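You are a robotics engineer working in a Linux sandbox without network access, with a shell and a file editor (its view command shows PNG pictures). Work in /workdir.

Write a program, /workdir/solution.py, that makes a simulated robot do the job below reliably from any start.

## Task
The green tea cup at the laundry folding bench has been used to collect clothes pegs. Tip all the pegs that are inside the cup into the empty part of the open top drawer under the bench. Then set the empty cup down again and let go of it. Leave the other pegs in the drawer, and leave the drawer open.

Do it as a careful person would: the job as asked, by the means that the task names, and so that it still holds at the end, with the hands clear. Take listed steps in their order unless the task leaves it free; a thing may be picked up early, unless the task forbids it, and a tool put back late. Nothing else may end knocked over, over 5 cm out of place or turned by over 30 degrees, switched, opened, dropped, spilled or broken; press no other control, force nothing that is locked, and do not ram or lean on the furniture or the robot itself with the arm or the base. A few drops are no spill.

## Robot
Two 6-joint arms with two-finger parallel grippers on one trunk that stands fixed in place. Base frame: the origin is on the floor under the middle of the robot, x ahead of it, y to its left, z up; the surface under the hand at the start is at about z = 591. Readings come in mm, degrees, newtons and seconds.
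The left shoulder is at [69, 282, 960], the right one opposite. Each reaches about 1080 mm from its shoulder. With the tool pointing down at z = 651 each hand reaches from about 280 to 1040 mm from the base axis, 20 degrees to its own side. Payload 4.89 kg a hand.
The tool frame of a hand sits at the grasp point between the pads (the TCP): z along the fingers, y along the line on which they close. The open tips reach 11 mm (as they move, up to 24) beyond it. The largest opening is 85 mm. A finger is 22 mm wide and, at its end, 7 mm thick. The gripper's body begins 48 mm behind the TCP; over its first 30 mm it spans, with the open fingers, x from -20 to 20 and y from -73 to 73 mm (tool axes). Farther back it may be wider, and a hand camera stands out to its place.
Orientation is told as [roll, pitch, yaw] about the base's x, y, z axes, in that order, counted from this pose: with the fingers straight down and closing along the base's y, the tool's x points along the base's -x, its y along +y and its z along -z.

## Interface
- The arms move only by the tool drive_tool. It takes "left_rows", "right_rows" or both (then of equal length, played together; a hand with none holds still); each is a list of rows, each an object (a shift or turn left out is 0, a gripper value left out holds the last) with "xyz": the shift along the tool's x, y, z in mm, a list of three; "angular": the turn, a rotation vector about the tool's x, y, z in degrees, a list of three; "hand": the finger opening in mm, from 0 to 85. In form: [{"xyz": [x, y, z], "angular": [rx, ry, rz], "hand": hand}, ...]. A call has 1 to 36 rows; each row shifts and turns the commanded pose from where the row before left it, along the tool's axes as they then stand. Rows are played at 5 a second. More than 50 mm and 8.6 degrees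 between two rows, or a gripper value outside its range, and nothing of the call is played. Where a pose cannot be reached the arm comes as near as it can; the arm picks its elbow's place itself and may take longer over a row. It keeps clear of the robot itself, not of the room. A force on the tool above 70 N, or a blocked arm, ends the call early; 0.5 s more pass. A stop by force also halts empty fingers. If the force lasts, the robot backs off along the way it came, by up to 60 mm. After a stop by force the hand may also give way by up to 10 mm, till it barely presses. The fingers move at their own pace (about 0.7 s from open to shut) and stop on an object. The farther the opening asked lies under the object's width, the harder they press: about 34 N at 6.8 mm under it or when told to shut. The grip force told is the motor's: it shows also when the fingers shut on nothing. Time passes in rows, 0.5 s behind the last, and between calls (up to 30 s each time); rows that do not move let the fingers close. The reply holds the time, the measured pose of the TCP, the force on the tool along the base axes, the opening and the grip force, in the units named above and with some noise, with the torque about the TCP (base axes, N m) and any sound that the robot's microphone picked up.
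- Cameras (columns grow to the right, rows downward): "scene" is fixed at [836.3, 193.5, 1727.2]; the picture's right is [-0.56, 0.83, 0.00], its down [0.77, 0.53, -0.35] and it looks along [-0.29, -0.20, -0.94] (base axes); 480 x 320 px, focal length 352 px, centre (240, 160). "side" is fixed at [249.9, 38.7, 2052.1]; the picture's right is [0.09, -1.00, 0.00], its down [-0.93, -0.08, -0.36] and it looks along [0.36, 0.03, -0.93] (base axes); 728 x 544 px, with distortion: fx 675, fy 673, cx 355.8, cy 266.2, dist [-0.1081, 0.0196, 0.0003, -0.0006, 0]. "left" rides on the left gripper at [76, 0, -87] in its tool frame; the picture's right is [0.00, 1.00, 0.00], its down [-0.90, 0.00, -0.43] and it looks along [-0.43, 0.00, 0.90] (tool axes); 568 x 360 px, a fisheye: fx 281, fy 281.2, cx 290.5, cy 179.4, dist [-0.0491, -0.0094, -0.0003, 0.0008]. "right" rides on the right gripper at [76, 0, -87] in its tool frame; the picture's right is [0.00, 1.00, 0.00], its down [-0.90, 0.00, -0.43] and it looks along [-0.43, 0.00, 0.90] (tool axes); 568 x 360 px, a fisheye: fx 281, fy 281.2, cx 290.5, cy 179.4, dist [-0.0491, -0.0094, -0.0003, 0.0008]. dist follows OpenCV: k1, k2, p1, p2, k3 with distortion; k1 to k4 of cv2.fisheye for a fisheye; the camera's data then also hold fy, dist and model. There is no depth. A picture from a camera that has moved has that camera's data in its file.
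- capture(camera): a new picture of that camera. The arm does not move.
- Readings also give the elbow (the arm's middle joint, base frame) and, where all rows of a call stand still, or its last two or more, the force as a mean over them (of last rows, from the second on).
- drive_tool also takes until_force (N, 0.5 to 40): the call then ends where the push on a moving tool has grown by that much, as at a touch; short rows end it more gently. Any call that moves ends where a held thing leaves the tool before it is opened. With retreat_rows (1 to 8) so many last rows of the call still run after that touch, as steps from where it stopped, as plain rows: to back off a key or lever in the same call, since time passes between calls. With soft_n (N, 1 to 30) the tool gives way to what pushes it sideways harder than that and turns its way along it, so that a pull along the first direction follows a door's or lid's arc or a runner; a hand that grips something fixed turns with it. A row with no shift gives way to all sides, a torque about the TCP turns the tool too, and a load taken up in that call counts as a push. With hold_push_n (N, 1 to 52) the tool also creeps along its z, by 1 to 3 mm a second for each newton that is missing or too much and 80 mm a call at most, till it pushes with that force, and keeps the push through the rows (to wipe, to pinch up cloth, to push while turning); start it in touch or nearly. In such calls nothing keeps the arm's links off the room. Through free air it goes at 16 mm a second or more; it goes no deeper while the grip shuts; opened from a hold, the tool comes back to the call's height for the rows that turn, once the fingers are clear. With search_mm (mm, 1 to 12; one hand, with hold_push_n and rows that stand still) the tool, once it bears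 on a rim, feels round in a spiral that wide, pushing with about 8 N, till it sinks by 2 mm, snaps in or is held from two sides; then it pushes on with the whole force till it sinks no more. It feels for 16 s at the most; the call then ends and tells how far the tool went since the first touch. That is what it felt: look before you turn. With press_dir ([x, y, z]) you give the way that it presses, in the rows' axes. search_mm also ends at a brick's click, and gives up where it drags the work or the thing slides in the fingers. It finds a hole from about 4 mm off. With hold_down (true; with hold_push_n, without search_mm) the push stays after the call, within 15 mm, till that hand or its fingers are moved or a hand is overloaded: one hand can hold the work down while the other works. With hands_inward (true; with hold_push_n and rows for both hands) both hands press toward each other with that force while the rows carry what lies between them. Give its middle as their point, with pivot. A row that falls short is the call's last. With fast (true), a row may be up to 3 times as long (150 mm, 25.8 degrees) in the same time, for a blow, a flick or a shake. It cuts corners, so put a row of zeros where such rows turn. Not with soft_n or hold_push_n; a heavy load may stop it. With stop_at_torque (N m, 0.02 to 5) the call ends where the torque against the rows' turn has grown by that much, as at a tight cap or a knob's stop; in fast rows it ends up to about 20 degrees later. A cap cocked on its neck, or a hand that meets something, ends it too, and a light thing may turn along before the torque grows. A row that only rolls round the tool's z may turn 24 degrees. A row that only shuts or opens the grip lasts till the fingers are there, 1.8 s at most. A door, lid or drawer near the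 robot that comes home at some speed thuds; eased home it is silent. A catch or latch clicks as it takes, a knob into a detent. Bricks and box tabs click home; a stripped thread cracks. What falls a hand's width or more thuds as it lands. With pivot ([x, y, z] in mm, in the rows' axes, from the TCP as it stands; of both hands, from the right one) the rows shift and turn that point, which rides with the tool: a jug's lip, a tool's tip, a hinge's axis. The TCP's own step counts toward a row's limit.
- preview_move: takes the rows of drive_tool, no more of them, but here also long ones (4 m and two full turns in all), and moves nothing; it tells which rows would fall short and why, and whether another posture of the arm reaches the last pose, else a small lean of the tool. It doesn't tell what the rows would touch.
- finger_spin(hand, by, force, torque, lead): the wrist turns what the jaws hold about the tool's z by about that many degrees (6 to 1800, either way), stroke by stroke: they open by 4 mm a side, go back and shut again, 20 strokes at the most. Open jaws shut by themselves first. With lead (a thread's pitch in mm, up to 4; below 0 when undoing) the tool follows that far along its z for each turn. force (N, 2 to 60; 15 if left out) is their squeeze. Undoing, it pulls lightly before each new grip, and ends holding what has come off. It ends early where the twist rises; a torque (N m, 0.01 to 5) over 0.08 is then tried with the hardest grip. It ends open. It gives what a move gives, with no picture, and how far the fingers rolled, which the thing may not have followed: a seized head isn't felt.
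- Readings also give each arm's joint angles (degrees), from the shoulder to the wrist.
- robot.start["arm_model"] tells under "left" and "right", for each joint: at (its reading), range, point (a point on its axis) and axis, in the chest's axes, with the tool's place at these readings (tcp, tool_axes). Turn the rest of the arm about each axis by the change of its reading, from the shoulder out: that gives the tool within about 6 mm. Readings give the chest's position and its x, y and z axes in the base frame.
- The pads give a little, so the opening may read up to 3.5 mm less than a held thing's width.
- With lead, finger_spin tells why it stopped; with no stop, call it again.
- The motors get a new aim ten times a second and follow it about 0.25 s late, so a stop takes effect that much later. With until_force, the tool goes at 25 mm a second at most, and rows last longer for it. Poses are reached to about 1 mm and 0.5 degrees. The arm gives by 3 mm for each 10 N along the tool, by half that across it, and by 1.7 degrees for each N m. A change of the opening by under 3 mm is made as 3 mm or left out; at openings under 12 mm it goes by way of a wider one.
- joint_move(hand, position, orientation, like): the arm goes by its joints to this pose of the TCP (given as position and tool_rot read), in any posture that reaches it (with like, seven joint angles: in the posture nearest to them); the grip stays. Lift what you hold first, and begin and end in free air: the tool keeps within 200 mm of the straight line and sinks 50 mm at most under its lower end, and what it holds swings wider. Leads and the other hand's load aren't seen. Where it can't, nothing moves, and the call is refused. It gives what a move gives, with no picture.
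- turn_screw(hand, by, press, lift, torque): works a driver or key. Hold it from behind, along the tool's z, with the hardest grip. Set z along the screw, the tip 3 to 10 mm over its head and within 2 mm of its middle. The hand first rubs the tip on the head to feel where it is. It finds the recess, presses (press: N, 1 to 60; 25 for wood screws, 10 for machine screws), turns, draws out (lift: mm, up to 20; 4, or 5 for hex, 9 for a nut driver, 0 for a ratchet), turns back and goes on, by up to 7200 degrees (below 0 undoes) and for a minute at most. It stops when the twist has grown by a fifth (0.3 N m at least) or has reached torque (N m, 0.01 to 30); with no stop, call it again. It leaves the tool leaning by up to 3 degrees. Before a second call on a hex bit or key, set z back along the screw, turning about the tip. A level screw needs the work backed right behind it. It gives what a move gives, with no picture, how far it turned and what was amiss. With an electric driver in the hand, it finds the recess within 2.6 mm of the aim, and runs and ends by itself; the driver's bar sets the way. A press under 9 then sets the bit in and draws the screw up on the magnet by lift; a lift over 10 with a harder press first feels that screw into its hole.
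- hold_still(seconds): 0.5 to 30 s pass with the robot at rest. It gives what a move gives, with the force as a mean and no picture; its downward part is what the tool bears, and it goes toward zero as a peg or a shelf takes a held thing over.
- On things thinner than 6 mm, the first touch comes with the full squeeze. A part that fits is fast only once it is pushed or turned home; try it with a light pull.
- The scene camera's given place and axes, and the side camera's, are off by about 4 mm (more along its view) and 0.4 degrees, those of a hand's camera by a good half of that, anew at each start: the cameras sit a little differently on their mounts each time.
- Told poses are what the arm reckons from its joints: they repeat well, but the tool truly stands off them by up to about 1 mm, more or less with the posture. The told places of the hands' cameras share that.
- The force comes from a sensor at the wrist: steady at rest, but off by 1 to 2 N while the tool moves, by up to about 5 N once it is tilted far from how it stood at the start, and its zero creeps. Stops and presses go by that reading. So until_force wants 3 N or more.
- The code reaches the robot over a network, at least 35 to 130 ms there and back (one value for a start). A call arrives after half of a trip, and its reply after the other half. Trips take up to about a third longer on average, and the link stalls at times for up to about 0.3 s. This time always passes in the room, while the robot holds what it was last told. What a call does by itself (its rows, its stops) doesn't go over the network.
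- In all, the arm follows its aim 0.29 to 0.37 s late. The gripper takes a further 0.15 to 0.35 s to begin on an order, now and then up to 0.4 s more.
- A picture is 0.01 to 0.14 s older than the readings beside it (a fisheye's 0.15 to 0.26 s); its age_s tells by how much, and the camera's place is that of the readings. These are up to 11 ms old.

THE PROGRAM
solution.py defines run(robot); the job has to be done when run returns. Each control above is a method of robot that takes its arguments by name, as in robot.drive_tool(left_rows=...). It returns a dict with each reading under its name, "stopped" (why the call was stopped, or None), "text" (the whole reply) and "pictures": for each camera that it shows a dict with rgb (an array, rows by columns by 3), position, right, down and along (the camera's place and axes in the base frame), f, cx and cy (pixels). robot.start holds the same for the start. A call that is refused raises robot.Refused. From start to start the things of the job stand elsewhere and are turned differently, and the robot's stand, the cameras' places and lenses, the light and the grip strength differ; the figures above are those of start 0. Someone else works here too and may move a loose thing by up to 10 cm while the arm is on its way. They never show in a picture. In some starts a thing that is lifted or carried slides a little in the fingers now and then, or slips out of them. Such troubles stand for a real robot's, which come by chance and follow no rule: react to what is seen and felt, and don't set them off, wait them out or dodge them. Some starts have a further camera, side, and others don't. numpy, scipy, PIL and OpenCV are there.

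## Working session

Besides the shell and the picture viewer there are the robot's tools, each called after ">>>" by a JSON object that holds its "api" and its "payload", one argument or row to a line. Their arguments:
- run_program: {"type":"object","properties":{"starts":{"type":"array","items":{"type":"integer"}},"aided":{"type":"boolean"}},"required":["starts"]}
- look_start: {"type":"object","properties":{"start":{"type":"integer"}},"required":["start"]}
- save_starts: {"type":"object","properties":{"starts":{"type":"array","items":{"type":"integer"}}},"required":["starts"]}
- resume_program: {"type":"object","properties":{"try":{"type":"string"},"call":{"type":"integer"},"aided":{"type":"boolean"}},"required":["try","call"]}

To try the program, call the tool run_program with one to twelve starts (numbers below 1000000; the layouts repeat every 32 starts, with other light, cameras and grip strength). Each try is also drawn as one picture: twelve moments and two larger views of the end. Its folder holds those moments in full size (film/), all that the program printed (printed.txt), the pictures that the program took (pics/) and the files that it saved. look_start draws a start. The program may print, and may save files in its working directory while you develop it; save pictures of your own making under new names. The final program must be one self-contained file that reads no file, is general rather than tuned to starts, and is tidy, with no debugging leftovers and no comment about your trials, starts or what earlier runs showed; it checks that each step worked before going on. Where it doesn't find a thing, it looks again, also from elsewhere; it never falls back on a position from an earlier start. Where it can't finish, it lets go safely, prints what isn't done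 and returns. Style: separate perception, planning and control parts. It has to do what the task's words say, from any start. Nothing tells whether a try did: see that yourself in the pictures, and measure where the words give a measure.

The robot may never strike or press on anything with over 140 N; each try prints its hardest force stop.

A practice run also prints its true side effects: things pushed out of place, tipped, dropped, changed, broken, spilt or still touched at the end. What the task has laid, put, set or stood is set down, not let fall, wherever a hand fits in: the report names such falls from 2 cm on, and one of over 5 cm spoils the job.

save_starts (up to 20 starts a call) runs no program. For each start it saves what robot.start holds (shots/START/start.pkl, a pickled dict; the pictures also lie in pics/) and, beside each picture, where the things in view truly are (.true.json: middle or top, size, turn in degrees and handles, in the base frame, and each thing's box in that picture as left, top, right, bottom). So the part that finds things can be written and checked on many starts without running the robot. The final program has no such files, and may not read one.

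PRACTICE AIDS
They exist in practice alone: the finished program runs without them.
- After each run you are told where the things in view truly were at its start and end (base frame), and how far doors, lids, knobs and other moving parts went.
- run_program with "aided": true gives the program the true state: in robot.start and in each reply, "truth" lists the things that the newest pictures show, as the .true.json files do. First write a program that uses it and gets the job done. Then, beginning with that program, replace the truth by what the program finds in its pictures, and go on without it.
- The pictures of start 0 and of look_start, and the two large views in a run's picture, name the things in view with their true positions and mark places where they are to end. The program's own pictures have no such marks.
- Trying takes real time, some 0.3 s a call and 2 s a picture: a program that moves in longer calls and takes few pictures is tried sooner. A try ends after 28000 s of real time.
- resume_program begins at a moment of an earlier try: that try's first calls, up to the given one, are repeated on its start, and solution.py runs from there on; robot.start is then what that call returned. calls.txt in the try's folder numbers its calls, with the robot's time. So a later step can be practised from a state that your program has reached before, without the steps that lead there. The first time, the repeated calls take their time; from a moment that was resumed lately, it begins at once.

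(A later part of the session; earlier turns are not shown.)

```bash
cd /workdir && ls -la . src tools runs && cat src/a_head.py
```

```text
.:
total 48
drwxr-xr-x 10 agent agent 4096 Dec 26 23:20 .
drwxr-xr-x 22 root  root  4096 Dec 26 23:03 ..
drwxr-xr-x  2 agent agent 4096 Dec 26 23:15 exp
drwxr-xr-x  2 agent agent 4096 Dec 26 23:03 pics
drwxr-xr-x  3 agent agent 4096 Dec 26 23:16 runs
drwxr-xr-x 42 agent agent 4096 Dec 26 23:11 shots
-rw-r--r--  1 agent agent 6357 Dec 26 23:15 solution.py
drwxr-xr-x  2 agent agent 4096 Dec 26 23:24 src
drwxr-xr-x  3 agent agent 4096 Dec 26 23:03 start0
drwxr-xr-x  2 agent agent 4096 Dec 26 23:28 tools
drwxr-xr-x  2 agent agent 4096 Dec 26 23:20 v

runs:
total 12
drwxr-xr-x  3 agent agent 4096 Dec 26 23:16 .
drwxr-xr-x 10 agent agent 4096 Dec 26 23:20 ..
drwxr-xr-x  4 agent agent 4096 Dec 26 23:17 003_start0

src:
total 48
drwxr-xr-x  2 agent agent  4096 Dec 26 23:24 .
drwxr-xr-x 10 agent agent  4096 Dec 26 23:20 ..
-rw-r--r--  1 agent agent  3820 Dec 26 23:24 a_head.py
-rw-r--r--  1 agent agent 14487 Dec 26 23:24 b_perc.py
-rw-r--r--  1 agent agent 16910 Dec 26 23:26 c_plan.py

tools:
total 80
drwxr-xr-x  2 agent agent 4096 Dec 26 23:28 .
drwxr-xr-x 10 agent agent 4096 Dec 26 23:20 ..
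-rw-r--r--  1 agent agent 1607 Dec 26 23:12 cam.py
-rw-r--r--  1 agent agent 2524 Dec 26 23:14 kin.py
-rw-r--r--  1 agent agent  543 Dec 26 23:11 mont.py
-rw-r--r--  1 agent agent  519 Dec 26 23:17 pk.py
-rw-r--r--  1 agent agent  799 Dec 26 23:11 summ.py
-rw-r--r--  1 agent agent  400 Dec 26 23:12 t1.py
-rw-r--r--  1 agent agent  737 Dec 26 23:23 t10.py
-rw-r--r--  1 agent agent 1058 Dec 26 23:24 t11.py
-rw-r--r--  1 agent agent  891 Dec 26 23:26 t12.py
-rw-r--r--  1 agent agent 1012 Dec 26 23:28 t13.py
-rw-r--r--  1 agent agent 1655 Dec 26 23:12 t2.py
-rw-r--r--  1 agent agent 1167 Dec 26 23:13 t3.py
-rw-r--r--  1 agent agent  460 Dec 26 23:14 t4.py
-rw-r--r--  1 agent agent 2803 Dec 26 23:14 t5.py
-rw-r--r--  1 agent agent 1127 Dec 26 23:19 t6.py
-rw-r--r--  1 agent agent 1626 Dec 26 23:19 t7.py
-rw-r--r--  1 agent agent  746 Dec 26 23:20 t8.py
-rw-r--r--  1 agent agent  894 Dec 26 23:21 t9.py
"""Tip the clothes pegs out of the green cup into the empty part of the open drawer.

The parts are: geometry, perception (drawer, cup, pegs), planning (arm model,
clearances, route), control (rows for the arm) and the job that ties them together.
Lengths are in mm and angles in degrees, in the base frame unless told otherwise.
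"""
import itertools
from dataclasses import dataclass, replace

import cv2
import numpy as np
from scipy import ndimage
from scipy.spatial.transform import Rotation

# The chest of drawers; heights are above the room's floor.
BENCH_TOP, BENCH_UNDERSIDE, BENCH_DEPTH = 850.0, 820.0, 600.0
FRONT_TOP, FRONT_THICKNESS, FRONT_HALF_WIDTH = 817.0, 18.0, 318.0
WALL_TOP, WALL_THICKNESS, BOX_HALF_WIDTH = 706.0, 12.0, 298.0
DRAWER_FLOOR, DRAWER_UNDERSIDE = 591.0, 570.0

# The cup's outside as (height above its foot, radius), and its mouth.
CUP_PROFILE = np.array([[0.0, 23.0], [5.0, 27.0], [16.0, 30.0], [45.0, 33.0], [76.5, 35.0], [78.0, 34.0]])
CUP_HEIGHT, CUP_RADIUS, MOUTH_RADIUS = 78.0, 35.0, 31.0

# The hand and the wrist as balls (x, y, z, radius) in the tool's frame.
FINGER_BALLS = np.array(
    [[0, side * y, z, radius] for side in (-1, 1)
     for y, z, radius in ((44, 6, 13), (44, -12, 13), (50, -34, 22), (50, -58, 23), (48, -78, 23))]
    + [[0, 0, -74, 27]], float)
HAND_BALLS = np.concatenate(
    [FINGER_BALLS, [[85, 0, -102, 24], [55, 0, -115, 12]],
     [[-40, y, z, 15] for y in (-10, 10) for z in (-92, -115)],
     [[0, 0, z, 41] for z in (-110, -140, -170, -200, -235, -262)]])

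UP = np.array([0.0, 0.0, 1.0])
TOOL_DOWN = np.diag([-1.0, 1.0, -1.0])


# ---------------------------------------------------------------- geometry

def norm(v):
    return np.linalg.norm(v, axis=-1)


def unit(v):
    return v / np.maximum(norm(v), 1e-9)[..., None]


def dot(a, b):
    return (a * b).sum(-1)


def wrap(angle):
    return (angle + 180.0) % 360.0 - 180.0


def angle_about(axis, a, b):
    """The signed angle from a to b as seen along the axis."""
    return np.degrees(np.arctan2(dot(np.cross(a, b), axis), dot(a, b) - dot(a, axis) * dot(b, axis)))


def turn(vector):
    """The matrix of a rotation vector."""
    return Rotation.from_rotvec(vector, degrees=True).as_matrix()


def turn_between(a, b):
    """The rotation vector, in a's axes, that takes the axes a to the axes b."""
    return Rotation.from_matrix(a.T @ b).as_rotvec(degrees=True)


def circle(count):
    angles = np.linspace(0.0, 2.0 * np.pi, count, endpoint=False)
    return np.stack([np.cos(angles), np.sin(angles)], -1)


def across(axis):
    """Two unit vectors square to the axis and to each other."""
    first = unit(np.cross(axis, np.eye(3)[np.argmin(np.abs(axis))]))
    return np.array([first, np.cross(axis, first)])


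@dataclass
class Drawer:
    """The open drawer. Its frame sits on the room's floor under the middle of the
    front's outer face, with x toward the bench and y to the left."""
    x: float
    y: float
    yaw: float
    gap: float  # from the front's outer face to the bench's edge

    @property
    def axes(self):
        return turn(self.yaw * UP)

    def to_base(self, points):
        return np.asarray(points) @ self.axes.T + [self.x, self.y, 0.0]

    def from_base(self, points):
        return (np.asarray(points) - [self.x, self.y, 0.0]) @ self.axes


@dataclass
class Cup:
    foot: np.ndarray  # the middle of its underside
    axis: np.ndarray  # from the foot toward the mouth

    def at(self, height):
        return self.foot + height * self.axis

    def rings(self, profile, count=48):
        spokes = circle(count) @ across(self.axis)
        return np.concatenate([self.at(height) + radius * spokes for height, radius in profile])

    @property
    def lean(self):
        return np.degrees(np.arccos(np.clip(self.axis[2], -1.0, 1.0)))
```

```bash
cd /workdir && cat src/b_perc.py
```

```text
# ---------------------------------------------------------------- perception

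class View:
    """One picture with its camera's geometry."""

    def __init__(self, picture):
        self.rgb = cv2.GaussianBlur(np.asarray(picture["rgb"], np.float32), (0, 0), 0.7)
        self.eye = np.array(picture["position"], float)
        self.axes = np.array([picture["right"], picture["down"], picture["along"]], float)
        self.focal = np.array([picture["f"], picture.get("fy", picture["f"])], float)
        self.centre = np.array([picture["cx"], picture["cy"]], float) - 0.5
        self.fisheye = picture.get("model") == "fisheye"
        self.dist = np.zeros(5) if picture.get("dist") is None else np.array(picture["dist"], float)

    def project(self, points):
        """The pixels of the points, and which of them lie in the picture."""
        x, y, z = np.moveaxis((points - self.eye) @ self.axes.T, -1, 0)
        side = np.hypot(x, y) + 1e-9
        angle = np.arctan2(side, z)
        if self.fisheye:
            scale = angle * np.polyval([*self.dist[3::-1], 1.0], angle ** 2) / side
            u, v = x * scale, y * scale
        else:
            k1, k2, p1, p2, k3 = self.dist
            x, y = x / np.maximum(z, 1.0), y / np.maximum(z, 1.0)
            r2 = x * x + y * y
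            scale = np.polyval([k3, k2, k1, 1.0], r2)
            u = x * scale + 2 * p1 * x * y + p2 * (r2 + 2 * x * x)
            v = y * scale + 2 * p2 * x * y + p1 * (r2 + 2 * y * y)
        pixels = np.stack([u, v], -1) * self.focal + self.centre
        inside = (pixels >= 1).all(-1) & (pixels <= np.array(self.rgb.shape[1::-1]) - 2).all(-1)
        return pixels, inside & (angle < 1.03)

    def ray(self, pixel):
        matrix = np.array([[self.focal[0], 0, self.centre[0]], [0, self.focal[1], self.centre[1]], [0, 0, 1]])
        undistort = cv2.fisheye.undistortPoints if self.fisheye else cv2.undistortPoints
        x, y = undistort(np.array([[pixel]], float), matrix, self.dist).ravel()
        return unit(np.array([x, y, 1.0]) @ self.axes)

    def colours(self, points):
        """The colours at a two-dimensional array of points, and which of them are seen."""
        pixels, seen = self.project(points)
        pixels = np.clip(pixels, -1, 1e4).astype(np.float32)
        return cv2.remap(self.rgb, pixels, None, cv2.INTER_LINEAR, borderMode=cv2.BORDER_REPLICATE), seen


def greenness(rgb):
    return (rgb[..., 1] - np.maximum(rgb[..., 0], rgb[..., 2])) / (rgb[..., 1] + 20.0)


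def paleness(rgb):
    """High for white and grey, low for wood."""
    return 0.5 * np.log((rgb[..., 2] + 20.0) / (rgb[..., 0] + 20.0))


def trace_outline(view, points, outward, quality, reach):
    """Looks across an expected outline, reach pixels each way, for the edge at which
    the quality drops. Gives the rays to the edge and how clear it is there (0 to 1)."""
    steps = np.arange(-reach - 3.0, reach + 3.1, 0.5)
    sight = unit(points - view.eye)
    rays = sight[:, None] + outward[:, None] * steps[:, None] / view.focal[0]
    rgb, seen = view.colours(view.eye + 100.0 * rays)
    level = quality(rgb)
    drop = np.clip((level[:, :-12] - level[:, 12:]) / 0.12, 0.0, 1.0)
    contrast = norm(rgb[:, 4:-8] - rgb[:, 8:-4]) / (rgb[:, 6:-6].mean(-1).mean(-1, keepdims=True) + 20.0)
    strength = ndimage.gaussian_filter1d(drop * contrast * seen[:, :-12] * seen[:, 12:], 1.0, axis=1)
    best = strength.argmax(1)
    rows = np.arange(len(points))
    return unit(rays[rows, best + 6]), np.clip(strength[rows, best] / 0.2, 0.0, 1.0)


def fit_outline(views, outline, guess, leeway, quality, reaches):
    """Moves a model till its outline lies on the edges in the pictures.

    outline(values, eye) gives points of the outline, their outward directions and which
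    of them the eye can see. Gives the values and, for each view, the share of the
    outline that was found."""
    guess, stiffness = np.array(guess, float), np.diag(1.0 / np.square(leeway))
    values = guess
    for reach in reaches:
        misses, slopes, weights, counts = [], [], [], []
        for view in views:
            points, outward, usable = outline(values, view.eye)
            rays, clarity = trace_outline(view, points, outward, quality, reach)
            trials = [points] + [outline(values + nudge, view.eye)[0] for nudge in 0.1 * np.eye(len(values))]
            miss = dot(unit(np.array(trials) - view.eye) - rays, outward) * view.focal[0]
            misses.append(miss[0])
            slopes.append((miss[1:] - miss[0]).T / 0.1)
            weights.append(clarity * usable)
            counts.append(max(usable.sum(), 1))
        miss, slope, weight = np.concatenate(misses), np.concatenate(slopes), np.concatenate(weights)
        step = np.zeros(len(values))
        for spread in np.geomspace(reach, max(1.0, reach / 6.0), 8):
            pull = slope.T * weight / (1.0 + ((miss + slope @ step) / spread) ** 2) ** 2
            step = -np.linalg.solve(pull @ slope + stiffness, pull @ miss + stiffness @ (values - guess))
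        values = values + step
    found = [((np.abs(miss + slope @ step) < 2.0) & (weight > 0.4)).sum() / count
             for miss, slope, weight, count in zip(misses, slopes, weights, counts)]
    return values, np.array(found)


def drawer_outline(values, eye):
    """Where the pale drawer borders on the wood of the floor and of the bench."""
    drawer = Drawer(*values)
    x, y, _ = local = drawer.from_base(eye)
    half, wide = BOX_HALF_WIDTH, FRONT_HALF_WIDTH
    bench_z = BENCH_TOP if x > drawer.gap else BENCH_UNDERSIDE
    edges = [([0, -wide, FRONT_TOP], [0, wide, FRONT_TOP], [-1, 0, 1], x > 0),
             ([drawer.gap, -half, bench_z], [drawer.gap, half, bench_z], [1, 0, 0], True)]
    for side in (-1, 1):
        edges.append(([30, side * half, WALL_TOP], [220, side * half, WALL_TOP], [0, side, 1], side * y < half))
        edges.append(([0, side * wide, WALL_TOP + 20], [0, side * wide, FRONT_TOP], [0, side, 0], side * y < wide))
    points, outward, usable = [], [], []
    for first, last, away, outlined in edges:
        line = np.linspace(first, last, 30 if first[2] == last[2] else 10)
        normal = unit(np.cross(line[-1] - line[0], line - local))
        over_bench = line + (local - line) * ((BENCH_TOP - line[:, 2]) / (local[2] - line[:, 2]))[:, None]
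        points.append(line)
        outward.append(normal * np.sign(normal @ away)[:, None])
        usable.append(outlined & ((over_bench[:, 0] < drawer.gap - 10) | (first[0] == drawer.gap)))
    return drawer.to_base(np.concatenate(points)), np.concatenate(outward) @ drawer.axes.T, np.concatenate(usable)


def fit_drawer(views, guess):
    """The drawer as its edges in the views have it, and how well they were found."""
    values, found = fit_outline(views, drawer_outline, [guess.x, guess.y, guess.yaw, guess.gap],
                                [20.0, 20.0, 3.0, 20.0], paleness, (8, 5, 3))
    return Drawer(*values), found


def edge_field(views, grid, height):
    """The edges of all views, laid on a level plane: their direction at twice its
    angle (two layers) and the way in which the colour turns from pale to wood (two more)."""
    points = np.dstack([grid, np.full(grid.shape[:2], height)])
    field = np.zeros(grid.shape[:2] + (4,), np.float32)
    for view in views:
        rgb, seen = view.colours(points)
        rgb = cv2.GaussianBlur(rgb, (0, 0), 0.8)
        gx, gy = np.gradient(np.log(rgb + 20.0), axis=(0, 1))
        power = (dot(gx, gx) + dot(gy, gy))[..., None]
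        direction = np.dstack([dot(gx, gx) - dot(gy, gy), 2 * dot(gx, gy)]) / (power + 0.015)
        slope = np.dstack(np.gradient(-paleness(rgb)))
        slope /= norm(slope)[..., None] + 0.03
        field += np.dstack([direction, slope]) * ndimage.binary_erosion(seen, iterations=2)[..., None]
    return cv2.GaussianBlur(field, (0, 0), 0.8)


def search_drawer(views):
    """The most drawer-like place within the arms' reach, from a vote of edges."""
    cell, half = 7.0, 150
    middle = np.array([400.0, 0.0])
    ticks = np.arange(-half, half + 1.0)
    cells = np.dstack(np.meshgrid(ticks, ticks, indexing="ij"))
    fields = [edge_field(views, middle + cell * cells, height) for height in (FRONT_TOP, BENCH_TOP - 8, WALL_TOP)]

    def shifted(image, x, y):
        return np.roll(image, (-round(x / cell), -round(y / cell)), (0, 1))

    best = (-np.inf, None)
    for yaw in np.arange(-120.0, 121.0, 1.5):
        axes = turn(yaw * UP)[:2, :2]
        where = (cells @ axes.T + half)[..., ::-1].astype(np.float32)
        front, bench, walls = [cv2.remap(field, where, None, cv2.INTER_LINEAR) for field in fields]
        twice = turn(2 * yaw * UP)[:2, 0]
        long, short = (round(2 * BOX_HALF_WIDTH / cell), 1), (1, round(180 / cell))
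        score = cv2.blur(front[..., :2] @ twice - front[..., 2:] @ axes[:, 0], long)
        for side in (-1, 1):
            wall = cv2.blur(side * walls[..., 2:] @ axes[:, 1] - walls[..., :2] @ twice, short)
            score += 0.5 * shifted(wall, 120, side * BOX_HALF_WIDTH)
        edge = cv2.blur(bench[..., :2] @ twice + bench[..., 2:] @ axes[:, 0], long)
        gaps = np.arange(28, 58) * cell
        scores = np.array([score + shifted(edge, gap, 0) for gap in gaps])
        k, i, j = np.unravel_index(scores.argmax(), scores.shape)
        if scores[k, i, j] > best[0]:
            best = (scores[k, i, j], Drawer(*(middle + cell * axes @ cells[i, j]), yaw, gaps[k]))
    return best[1]


def cup_outline(cup, eye):
    """The points of the cup that stand out farthest to each side as the eye sees it."""
    points = cup.rings(CUP_PROFILE, 96)
    sight = unit(cup.at(0.75 * CUP_HEIGHT) - eye)
    flat = (points - eye) / ((points - eye) @ sight)[:, None]
    ways = circle(60) @ across(sight)
    points = points[(flat @ ways.T).argmax(0)]
    rays = unit(points - eye)
    return points, unit(np.cross(np.cross(ways, sight), -rays)), np.ones(len(points), bool)


def fit_cup(views, guess, reaches, rise=10.0, lean=1e-3):
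    """The cup as its outline in the views has it, and how well that was found.
    rise and lean tell how freely its height and its axis may differ from the guess."""
    sideways = across(guess.axis)

    def placed(values):
        axis = unit(guess.axis + np.radians(values[3:]) @ sideways)
        return Cup(guess.at(CUP_HEIGHT) + values[:3] - CUP_HEIGHT * axis, axis)

    values, found = fit_outline(views, lambda trial, eye: cup_outline(placed(trial), eye), np.zeros(5),
                                [20.0, 20.0, rise, lean, lean], greenness, reaches)
    return placed(values), found


def green_patches(view):
    """The convex outlines of the green patches in a picture."""
    mask = ndimage.binary_opening(greenness(view.rgb) > 0.08).astype(np.uint8)
    for bridge in (3, 7, 13):
        joined = cv2.morphologyEx(mask, cv2.MORPH_CLOSE, np.ones((bridge, bridge), np.uint8))
        for contour in cv2.findContours(joined, cv2.RETR_EXTERNAL, cv2.CHAIN_APPROX_SIMPLE)[0]:
            if cv2.contourArea(contour) > 80:
                yield cv2.convexHull(contour).astype(np.float32)


def middle_of(polygon):
    moments = cv2.moments(polygon)
    return np.array([moments["m10"], moments["m01"]]) / moments["m00"]


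def match_patch(view, patch, height, axis=UP):
    """The cup with its middle at that height that would make this patch, and how well
    the two overlap (0 to 1)."""
    aim = middle_of(patch)
    for _ in range(3):
        ray = view.ray(aim)
        if ray[2] > -0.1:
            return None, 0.0
        cup = Cup(view.eye + ray * (height - view.eye[2]) / ray[2] - 0.5 * CUP_HEIGHT * axis, axis)
        shape = cv2.convexHull(view.project(cup.rings(CUP_PROFILE))[0].astype(np.float32))
        aim = aim + middle_of(patch) - middle_of(shape)
    shared = cv2.intersectConvexConvex(patch, shape)[0]
    return cup, shared / (cv2.contourArea(patch) + cv2.contourArea(shape) - shared)


def search_cup(views, drawer):
    """Roughly where the cup stands on the bench, by the best of the views, or None."""
    best = (0.6, None)
    for view in views:
        for patch in green_patches(view):
            cup, overlap = match_patch(view, patch, BENCH_TOP + 15.0 + 0.5 * CUP_HEIGHT)
            if overlap > best[0] and 0.0 < drawer.from_base(cup.foot)[0] - drawer.gap < BENCH_DEPTH:
                best = (overlap, cup)
    return best[1]


def floor_marks(view, drawer, hand_pose):
    """Where small things lie on the drawer's floor, as points in the drawer's frame,
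    and the stretch along the drawer that the view shows."""
    inner = BOX_HALF_WIDTH - WALL_THICKNESS - 14.0
    xs, ys = np.arange(42.0, drawer.gap + 20.0, 2.0), np.arange(-inner, inner, 2.0)
    grid = np.dstack([*np.meshgrid(xs, ys, indexing="ij"), np.full((len(xs), len(ys)), DRAWER_FLOOR + 6.0)])
    points = drawer.to_base(grid)
    rgb, seen = view.colours(points)
    eye = drawer.from_base(view.eye)
    for height, low, high in ((FRONT_TOP, FRONT_THICKNESS + 8.0, np.inf), (BENCH_TOP, -np.inf, drawer.gap - 8.0),
                              (BENCH_UNDERSIDE, -np.inf, drawer.gap - 8.0)):
        x = grid[..., 0] + (eye[0] - grid[..., 0]) * (height - DRAWER_FLOOR) / (eye[2] - DRAWER_FLOOR)
        seen &= (low < x) & (x < high)
    sight = unit(points - view.eye)
    for ball, radius in zip(hand_pose[0] + FINGER_BALLS[:, :3] @ hand_pose[1].T, FINGER_BALLS[:, 3]):
        seen &= norm(np.cross(sight, ball - view.eye)) > radius + 3.0
    level = np.log(rgb + 20.0)
    ground = np.dstack([ndimage.median_filter(layer, 17) for layer in np.moveaxis(level, -1, 0)])
    marked = (norm(level - ground) > 0.3) & seen
    labels, count = ndimage.label(marked)
    marked &= np.bincount(labels.ravel())[labels] >= 20
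    shown = ys[seen.mean(0) > 0.5]
    return grid[marked][:, :2], ((shown.min(), shown.max()) if len(shown) else (0.0, 0.0))


def empty_stretch(marks, shown):
    """The longest stretch along the drawer in which nothing lies."""
    stops = np.sort(np.concatenate([shown, np.clip(marks[:, 1], *shown)]))
    k = np.diff(stops).argmax()
    return stops[k], stops[k + 1]


def mouth_picture(view, cup):
    """What is seen through the cup's mouth, at two pixels to the mm, and the mouth's mask."""
    ticks = np.arange(-MOUTH_RADIUS, MOUTH_RADIUS, 0.5)
    grid = np.dstack(np.meshgrid(ticks, ticks))
    rgb, seen = view.colours(cup.at(CUP_HEIGHT) + grid @ across(cup.axis))
    return rgb, seen & (norm(grid) < MOUTH_RADIUS - 3.0)
```

```bash
cd /workdir && cat src/c_plan.py
```

```text
# ---------------------------------------------------------------- planning
# A station is [x, y, z, heading, dip]: the TCP, the compass direction of the fingers and
# their angle below level. The jaws close level, and the camera is on top at small dips.
# The cup is gripped at a dip called the pitch, so that its tilt is dip minus pitch.

GRIP_HEIGHT = 48.0  # above the cup's foot
GRIP_SHORT = 5.0  # the TCP stays short of the cup's axis, so that the palm clears the rim
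LIFT = 35.0
LOOK_BACK, NEAR_BACK = 115.0, 70.0  # behind the grip, along the fingers
LEAST_CLEARANCE, AMPLE_CLEARANCE = 10.0, 24.0


def poses_of(stations):
    stations = np.asarray(stations, float)
    angles = np.stack([stations[..., 3], stations[..., 4] + 90.0, np.full(stations.shape[:-1], 180.0)], -1)
    axes = Rotation.from_euler("ZYZ", angles.reshape(-1, 3), degrees=True).as_matrix()
    return stations[..., :3], axes.reshape(stations.shape[:-1] + (3, 3))


def moved(station, back=0.0, up=0.0):
    """The station drawn back along the fingers, and raised."""
    position, axes = poses_of(station)
    return np.r_[position - back * axes[:, 2] + up * UP, station[3:]]


def between(stations, step=25.0, swing=4.0):
    """The stations that follow the first one, with evenly spaced ones between them."""
    path = []
    for first, last in zip(stations, stations[1:]):
        change = np.r_[last[:3] - first[:3], wrap(last[3] - first[3]), last[4] - first[4]]
        count = int(max(norm(change[:3]) / step, norm(change[3:]) / swing)) + 1
        path += [first + change * k / count for k in range(1, count + 1)]


class Arm:
    """One arm's kinematics, in the posture that it starts in: elbow up, wrist unflipped."""

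    JOINTS = [0, 1, 3, 4, 5, 6]

    def __init__(self, start, side):
        model = start["arm_model"][side]
        chest_axes, self.chest = np.array(start["chest axes"]), np.array(start["chest position"])
        self.points = np.array(model["point"])[self.JOINTS] @ chest_axes + self.chest
        self.spins = unit(np.array(model["axis"])[self.JOINTS] @ chest_axes)
        self.home = np.array(model["at"])[self.JOINTS]
        self.limits = np.array(model["range"])[self.JOINTS]
        self.home_pose = (np.array(model["tcp"]) @ chest_axes + self.chest, (np.array(model["tool_axes"]) @ chest_axes).T)

        self.base, self.normal = self.points[0], self.spins[1]
        tcp, axes = self.home_pose
        self.hand_length = dot(tcp - self.points[4], axes[:, 2])
        chain = np.array([*self.points[1:4], tcp - self.hand_length * axes[:, 2]])
        self.offsets = (chain - self.base) @ self.normal
        links = np.diff(chain - self.offsets[:, None] * self.normal, axis=0)
        self.lengths = norm(links)
        self.flip = np.sign(dot(np.cross(axes[:, 2], self.normal), links[2]))
        self.senses = np.sign(dot(self.spins, np.array([UP, *[self.normal] * 3, links[2], axes[:, 2]])))
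        self.zero = self.bends(self.normal, *unit(links), axes)

    def bends(self, normal, upper, fore, wrist, axes):
        fingers = axes[..., 2]
        return np.stack([angle_about(UP, self.normal, normal), angle_about(normal, UP, upper),
                         angle_about(normal, upper, fore), angle_about(normal, fore, wrist),
                         angle_about(wrist, normal, fingers), angle_about(fingers, wrist, axes[..., 0])], -1)

    def pose_at(self, joints):
        position, axes = self.home_pose
        for point, spin, change in list(zip(self.points, self.spins, joints - self.home))[::-1]:
            rotation = turn(spin * change)
            position, axes = point + rotation @ (position - point), rotation @ axes
        return position, axes

    def solve(self, position, axes):
        """For tool poses: the joint angles, whether they can be used, and the corners of
        the arm from the wrist's middle to the shoulder."""
        upper_length, fore_length, wrist_length = self.lengths
        middle = position - self.hand_length * axes[..., 2]
        x, y, _ = np.moveaxis(middle - self.base, -1, 0)
        ahead = np.sqrt(np.maximum(x * x + y * y - self.offsets[3] ** 2, 1.0))
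        bearing = np.arctan2(y, x) - np.arctan2(self.offsets[3], ahead)
        normal = np.stack([-np.sin(bearing), np.cos(bearing), np.zeros_like(bearing)], -1)
        sideways = np.cross(axes[..., 2], normal)
        wrist = self.flip * unit(sideways)
        span = middle - wrist_length * wrist - self.base - self.offsets[3] * normal
        cosine = (dot(span, span) + upper_length ** 2 - fore_length ** 2) / (2 * upper_length * norm(span))
        cosine = np.clip(cosine, -1.0, 1.0)[..., None]
        upper = cosine * unit(span) + np.sqrt(1.0 - cosine ** 2) * np.cross(unit(span), normal)
        fore = unit(span - upper_length * upper)
        joints = self.home + self.senses * (self.bends(normal, upper, fore, wrist, axes) - self.zero)
        joints = self.limits.mean(1) + wrap(joints - self.limits.mean(1))
        spare = np.minimum(joints - self.limits[:, 0], self.limits[:, 1] - joints) - [4, 4, 8, 4, 4, 2]
        usable = (spare.min(-1) > 0) & (norm(sideways) > 0.3) & (ahead > 100.0)
        elbow = self.base + upper_length * upper
        corners = [middle, middle - wrist_length * wrist, self.base + span + self.offsets[1] * normal,
                   elbow + self.offsets[1] * normal, elbow + self.offsets[0] * normal,
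                   self.base + self.offsets[0] * normal]
        return joints, usable, corners

    @staticmethod
    def balls(position, axes, corners):
        """Balls (x, y, z, radius) that cover the hand with the wrist, and the rest of the arm."""
        def along(first, last, count, radius, beyond=0.0):
            centres = np.linspace(first, last + beyond * unit(last - first), count, axis=-2)
            return np.concatenate([centres, np.full(centres.shape[:-1] + (1,), radius)], -1)

        centres = position[..., None, :] + HAND_BALLS[:, :3] @ np.swapaxes(axes, -1, -2)
        hand = np.concatenate([centres, np.broadcast_to(HAND_BALLS[:, 3:], centres.shape[:-1] + (1,))], -1)
        middle, wrist, fore, elbow, upper, shoulder = corners
        return (np.concatenate([hand, along(middle, wrist, 4, 43.0, 22.0), along(wrist, fore, 5, 43.0, 22.0)], -2),
                np.concatenate([along(fore, elbow, 10, 45.0), along(elbow, upper, 3, 62.0),
                                along(upper, shoulder, 8, 58.0)], -2))


def box_gaps(points, boxes):
    """How far each point is from the nearest of the boxes, each given as two corners."""
    points = points[..., None, :]
    return norm(np.maximum(np.maximum(boxes[:, 0] - points, points - boxes[:, 1]), 0.0)).min(-1)


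def ball_gaps(first, second):
    """The least gap between two sets of balls."""
    first, second = first[..., :, None, :], second[..., None, :, :]
    return (norm(first[..., :3] - second[..., :3]) - first[..., 3] - second[..., 3]).min((-1, -2))


@dataclass
class Route:
    pitch: float
    grip: np.ndarray  # the station at which the cup is taken
    carry: list  # stations from the lifted cup to above the drawer
    tip: list  # stations from above the drawer down to the floor, and on as the cup tilts
    clearance: float


class Planner:
    """Finds moves of one arm that keep clear of the furniture, the robot and its other arm."""

    def __init__(self, arm, other_arm, drawer, cup):
        self.arm, self.drawer = arm, drawer
        gap, half, far = drawer.gap, BOX_HALF_WIDTH, 2000.0
        self.furniture = np.array([
            [[gap, -far, 0], [gap + BENCH_DEPTH, far, BENCH_TOP + 3]],
            [[gap + 40, -far, 0], [gap + BENCH_DEPTH, far, BENCH_TOP + 8]],
            [[gap + BENCH_DEPTH - 60, -far, 0], [far, far, far]],
            [[0, -FRONT_HALF_WIDTH, 0], [FRONT_THICKNESS, FRONT_HALF_WIDTH, FRONT_TOP]],
            [[-35, -70, 0], [FRONT_THICKNESS + WALL_THICKNESS, 70, WALL_TOP + 15]],
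            [[0, -half, 0], [FRONT_THICKNESS + WALL_THICKNESS, half, WALL_TOP]],
            [[0, -half, 0], [gap, WALL_THICKNESS - half, WALL_TOP]],
            [[0, half - WALL_THICKNESS, 0], [gap, half, WALL_TOP]],
            [[0, -half, 0], [gap, half, DRAWER_FLOOR]]])
        # Whatever the cup stands on may spread out around it.
        y = drawer.from_base(cup.foot)[1]
        self.support = np.array([[[gap + 40, y - 500, 0], [gap + BENCH_DEPTH, y + 120, cup.foot[2]]]])
        self.trunk = arm.chest + np.array([[[-120, -555, -260], [165, 555, -160]], [[-115, -30, -160], [-55, 30, 700]]])
        self.fixed = np.concatenate([*Arm.balls(*other_arm.home_pose, other_arm.solve(*other_arm.home_pose)[2]),
                                     [[*(a.base + z * UP), 70.0] for a in (arm, other_arm) for z in (-110, -40, 20)]])

    def assess(self, position, axes, pitch=None):
        """The clearance at each pose, far below zero where the arm can't take it, and the
        joint angles. With a pitch the hand holds the cup."""
        joints, usable, corners = self.arm.solve(position, axes)
        clearance = np.full(usable.shape, -1e3)
        position, axes = position[usable], axes[usable]
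        hand, arm = Arm.balls(position, axes, [corner[usable] for corner in corners])
        balls = np.concatenate([hand, arm], -2)
        local = self.drawer.from_base(balls[..., :3])
        gaps = [(box_gaps(local, np.concatenate([self.furniture, self.support])) - balls[..., 3]).min(-1),
                (box_gaps(balls[..., :3], self.trunk) - balls[..., 3]).min(-1),
                ball_gaps(balls[:, :-8], self.fixed) - 15.0,
                ball_gaps(hand[:, :len(HAND_BALLS)], arm)]
        if pitch is not None:
            rings = cup_in_hand(pitch).rings(CUP_PROFILE[[0, 3, 4]], 12)
            local = self.drawer.from_base(position[:, None] + rings @ np.swapaxes(axes, -1, -2))
            gaps.append(box_gaps(local, np.concatenate([self.furniture, self.support])).min(-1))
        clearance[usable] = np.min(gaps, 0)
        return clearance, joints

    def path_clearance(self, stations, pitch=None):
        clearance, joints = self.assess(*poses_of(np.vstack([stations[0], between(stations)])), pitch)
        return clearance.min() if np.abs(np.diff(joints, axis=0)).max() < 20.0 else -1e3

    def transit(self, joints, station, cup=None):
        """Poses that take the empty hand from these joint angles to the station, by as low
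        an arc as is clear, also of the cup; None if there is none."""
        goal, usable, _ = self.arm.solve(*poses_of(station))
        if not usable:
            return None
        count = int(np.abs(goal - joints).max() / 4.0) + 3
        shares = np.linspace(0.0, 1.0, count + 1)[1:]
        positions, axes = map(np.array, zip(*[self.arm.pose_at(joints + (goal - joints) * s) for s in shares]))
        for arc in (0.0, 40.0, 80.0, 140.0):
            raised = positions + arc * np.sin(np.pi * shares)[:, None] * UP
            clearance, _ = self.assess(raised, axes)
            if cup is not None:
                balls = np.concatenate(Arm.balls(raised, axes, self.arm.solve(raised, axes)[2]), -2)
                clearance = np.minimum(clearance, ball_gaps(balls, np.array([[*cup.at(45.0), 50.0]])))
            if clearance.min() >= min(AMPLE_CLEARANCE, clearance[0] - 2.0, clearance[-1] - 2.0) > 0.0:
                return list(zip(raised, axes))
        return None

    def lookouts(self):
        """Stations from which the hand's camera sees the whole drawer, the easiest first."""
        stations = np.array([[*self.drawer.to_base([0.55 * self.drawer.gap, side * 165.0, BENCH_TOP + 200.0]),
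                              self.drawer.yaw + side * 90.0 + skew, 90.0] for skew in (0, 20, -20) for side in (-1, 1)])
        clearance, _ = self.assess(*poses_of(stations))
        return stations[clearance > AMPLE_CLEARANCE]

    def grips(self, cup, pitch):
        """The stations at which the cup can be taken, each with its clearance and wrist roll."""
        grips = np.array([grip_on(cup, heading, pitch) for heading in np.arange(-180.0, 180.0, 2.0)])
        ways = np.array([[grip, moved(grip, up=LIFT), moved(grip, NEAR_BACK), moved(grip, LOOK_BACK, 25.0)]
                         for grip in grips])
        clearance, joints = self.assess(*poses_of(ways))
        # Joints near their stops count as a tight place.
        spare = np.minimum(joints - self.arm.limits[:, 0], self.arm.limits[:, 1] - joints) * [2, 2, 0.5, 2, 2, 1.2]
        clearance = np.minimum(clearance.min(1), 12.0 + spare.min((1, 2)))
        good = (clearance > LEAST_CLEARANCE) & (np.ptp(joints, axis=1).max(1) < 40.0)
        return list(zip(grips[good], clearance[good], joints[good, 0, 5]))

    def tipping(self, lip, heading, pitch, steps):
        """The stations at which the cup is tilted with its lip raised from this point,
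        for steps of (tilt, rise)."""
        ahead = turn(heading * UP)[:, 0]
        stations = []
        for tilt, rise in steps:
            sine, cosine = np.sin(np.radians(tilt)), np.cos(np.radians(tilt))
            to_lip = (CUP_HEIGHT - GRIP_HEIGHT) * (sine * ahead + cosine * UP) + CUP_RADIUS * (cosine * ahead - sine * UP)
            stations.append(moved(np.r_[lip + rise * UP - to_lip, heading, tilt + pitch], GRIP_SHORT))
        return stations

    def tips(self, stretch, pitch):
        """Ways to tip the cup so that the pegs land well inside the empty stretch, the best
        for each heading, with their clearance and a cost for height and for missing the middle."""
        middle, slide = np.mean(stretch), 55.0
        found = []
        for side, skew in itertools.product((-1, 1), (0, -10, 10, -20, 20)):
            heading = self.drawer.yaw + 90.0 * side + skew
            ways, costs = [], []
            for share, short, height in itertools.product((0.5, 0.58, 0.66), (0.0, 25.0), (38.0, 55.0, 80.0, 120.0, 190.0)):
                lip = self.drawer.to_base([share * self.drawer.gap, middle - side * (slide + short), DRAWER_FLOOR + height])
                ways.append(self.tipping(lip, heading, pitch, [(62, BENCH_TOP + 110.0 - lip[2]), (70, 110), (80, 10),
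                                                               (98, 0), (114, 0), (122, 20), (130, 65)]))
                costs.append(0.3 * height + 0.1 * short + 0.1 * abs(skew))
            clearance = self.assess(*poses_of(ways), pitch)[0].min(1)
            k = np.argmax(np.minimum(clearance, AMPLE_CLEARANCE) - costs - 1e3 * (clearance < LEAST_CLEARANCE))
            clearance = self.path_clearance(ways[k], pitch)
            if clearance > LEAST_CLEARANCE:
                found.append((ways[k], clearance, costs[k]))
        return found

    def carry(self, grip, above, pitch):
        """The clearest of a few ways from the lifted cup to above the drawer."""
        lifted = moved(grip, up=LIFT)
        ways = []
        for share, rise, tilt in itertools.product((0.3, 0.6), (10.0, 50.0), (10.0, 30.0)):
            via = lifted + share * np.r_[above[:3] - lifted[:3], wrap(above[3] - lifted[3]), 0.0]
            via[2], via[4] = lifted[2] + rise, pitch + tilt
            ways.append([lifted, via, above])
        clearances = [self.path_clearance(way, pitch) for way in ways]
        k = np.argmax(np.minimum(clearances, AMPLE_CLEARANCE))
        return ways[k], clearances[k]

    def route(self, cup, stretch):
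        """The best way to take the cup, carry it and tip it, or None."""
        options = []
        for pitch in (20.0, 24.0, 28.0, 32.0):
            grips = self.grips(cup, pitch)
            for tip, tip_clearance, cost in self.tips(stretch, pitch) if grips else []:
                roll = self.arm.solve(*poses_of(tip[0]))[0][5]
                for grip, grip_clearance, grip_roll in grips:
                    swing = abs(grip_roll - roll)
                    merit = min(grip_clearance, AMPLE_CLEARANCE) + min(tip_clearance, AMPLE_CLEARANCE) - cost
                    merit -= 0.05 * swing + 0.05 * abs(wrap(grip[3] - tip[0][3]))
                    if swing < 150.0:
                        options.append((merit, pitch, grip, tip, min(grip_clearance, tip_clearance)))
        options.sort(key=lambda option: -option[0])
        for _, pitch, grip, tip, clearance in options[:10] + options[10::max(1, len(options) // 60)]:
            carry, carry_clearance = self.carry(grip, tip[0], pitch)
            if carry_clearance > max(LEAST_CLEARANCE, clearance - 6.0):
                return Route(pitch, grip, carry, tip, min(clearance, carry_clearance))
        return None


def cup_in_hand(pitch):
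    """The cup in the tool's frame, when it is gripped as planned."""
    axis = np.array([np.cos(np.radians(pitch)), 0.0, -np.sin(np.radians(pitch))])
    return Cup(np.array([0.0, 0.0, GRIP_SHORT]) - GRIP_HEIGHT * axis, axis)


def grip_on(cup, heading, pitch):
    return moved(np.r_[cup.at(GRIP_HEIGHT), heading, pitch], GRIP_SHORT)
```

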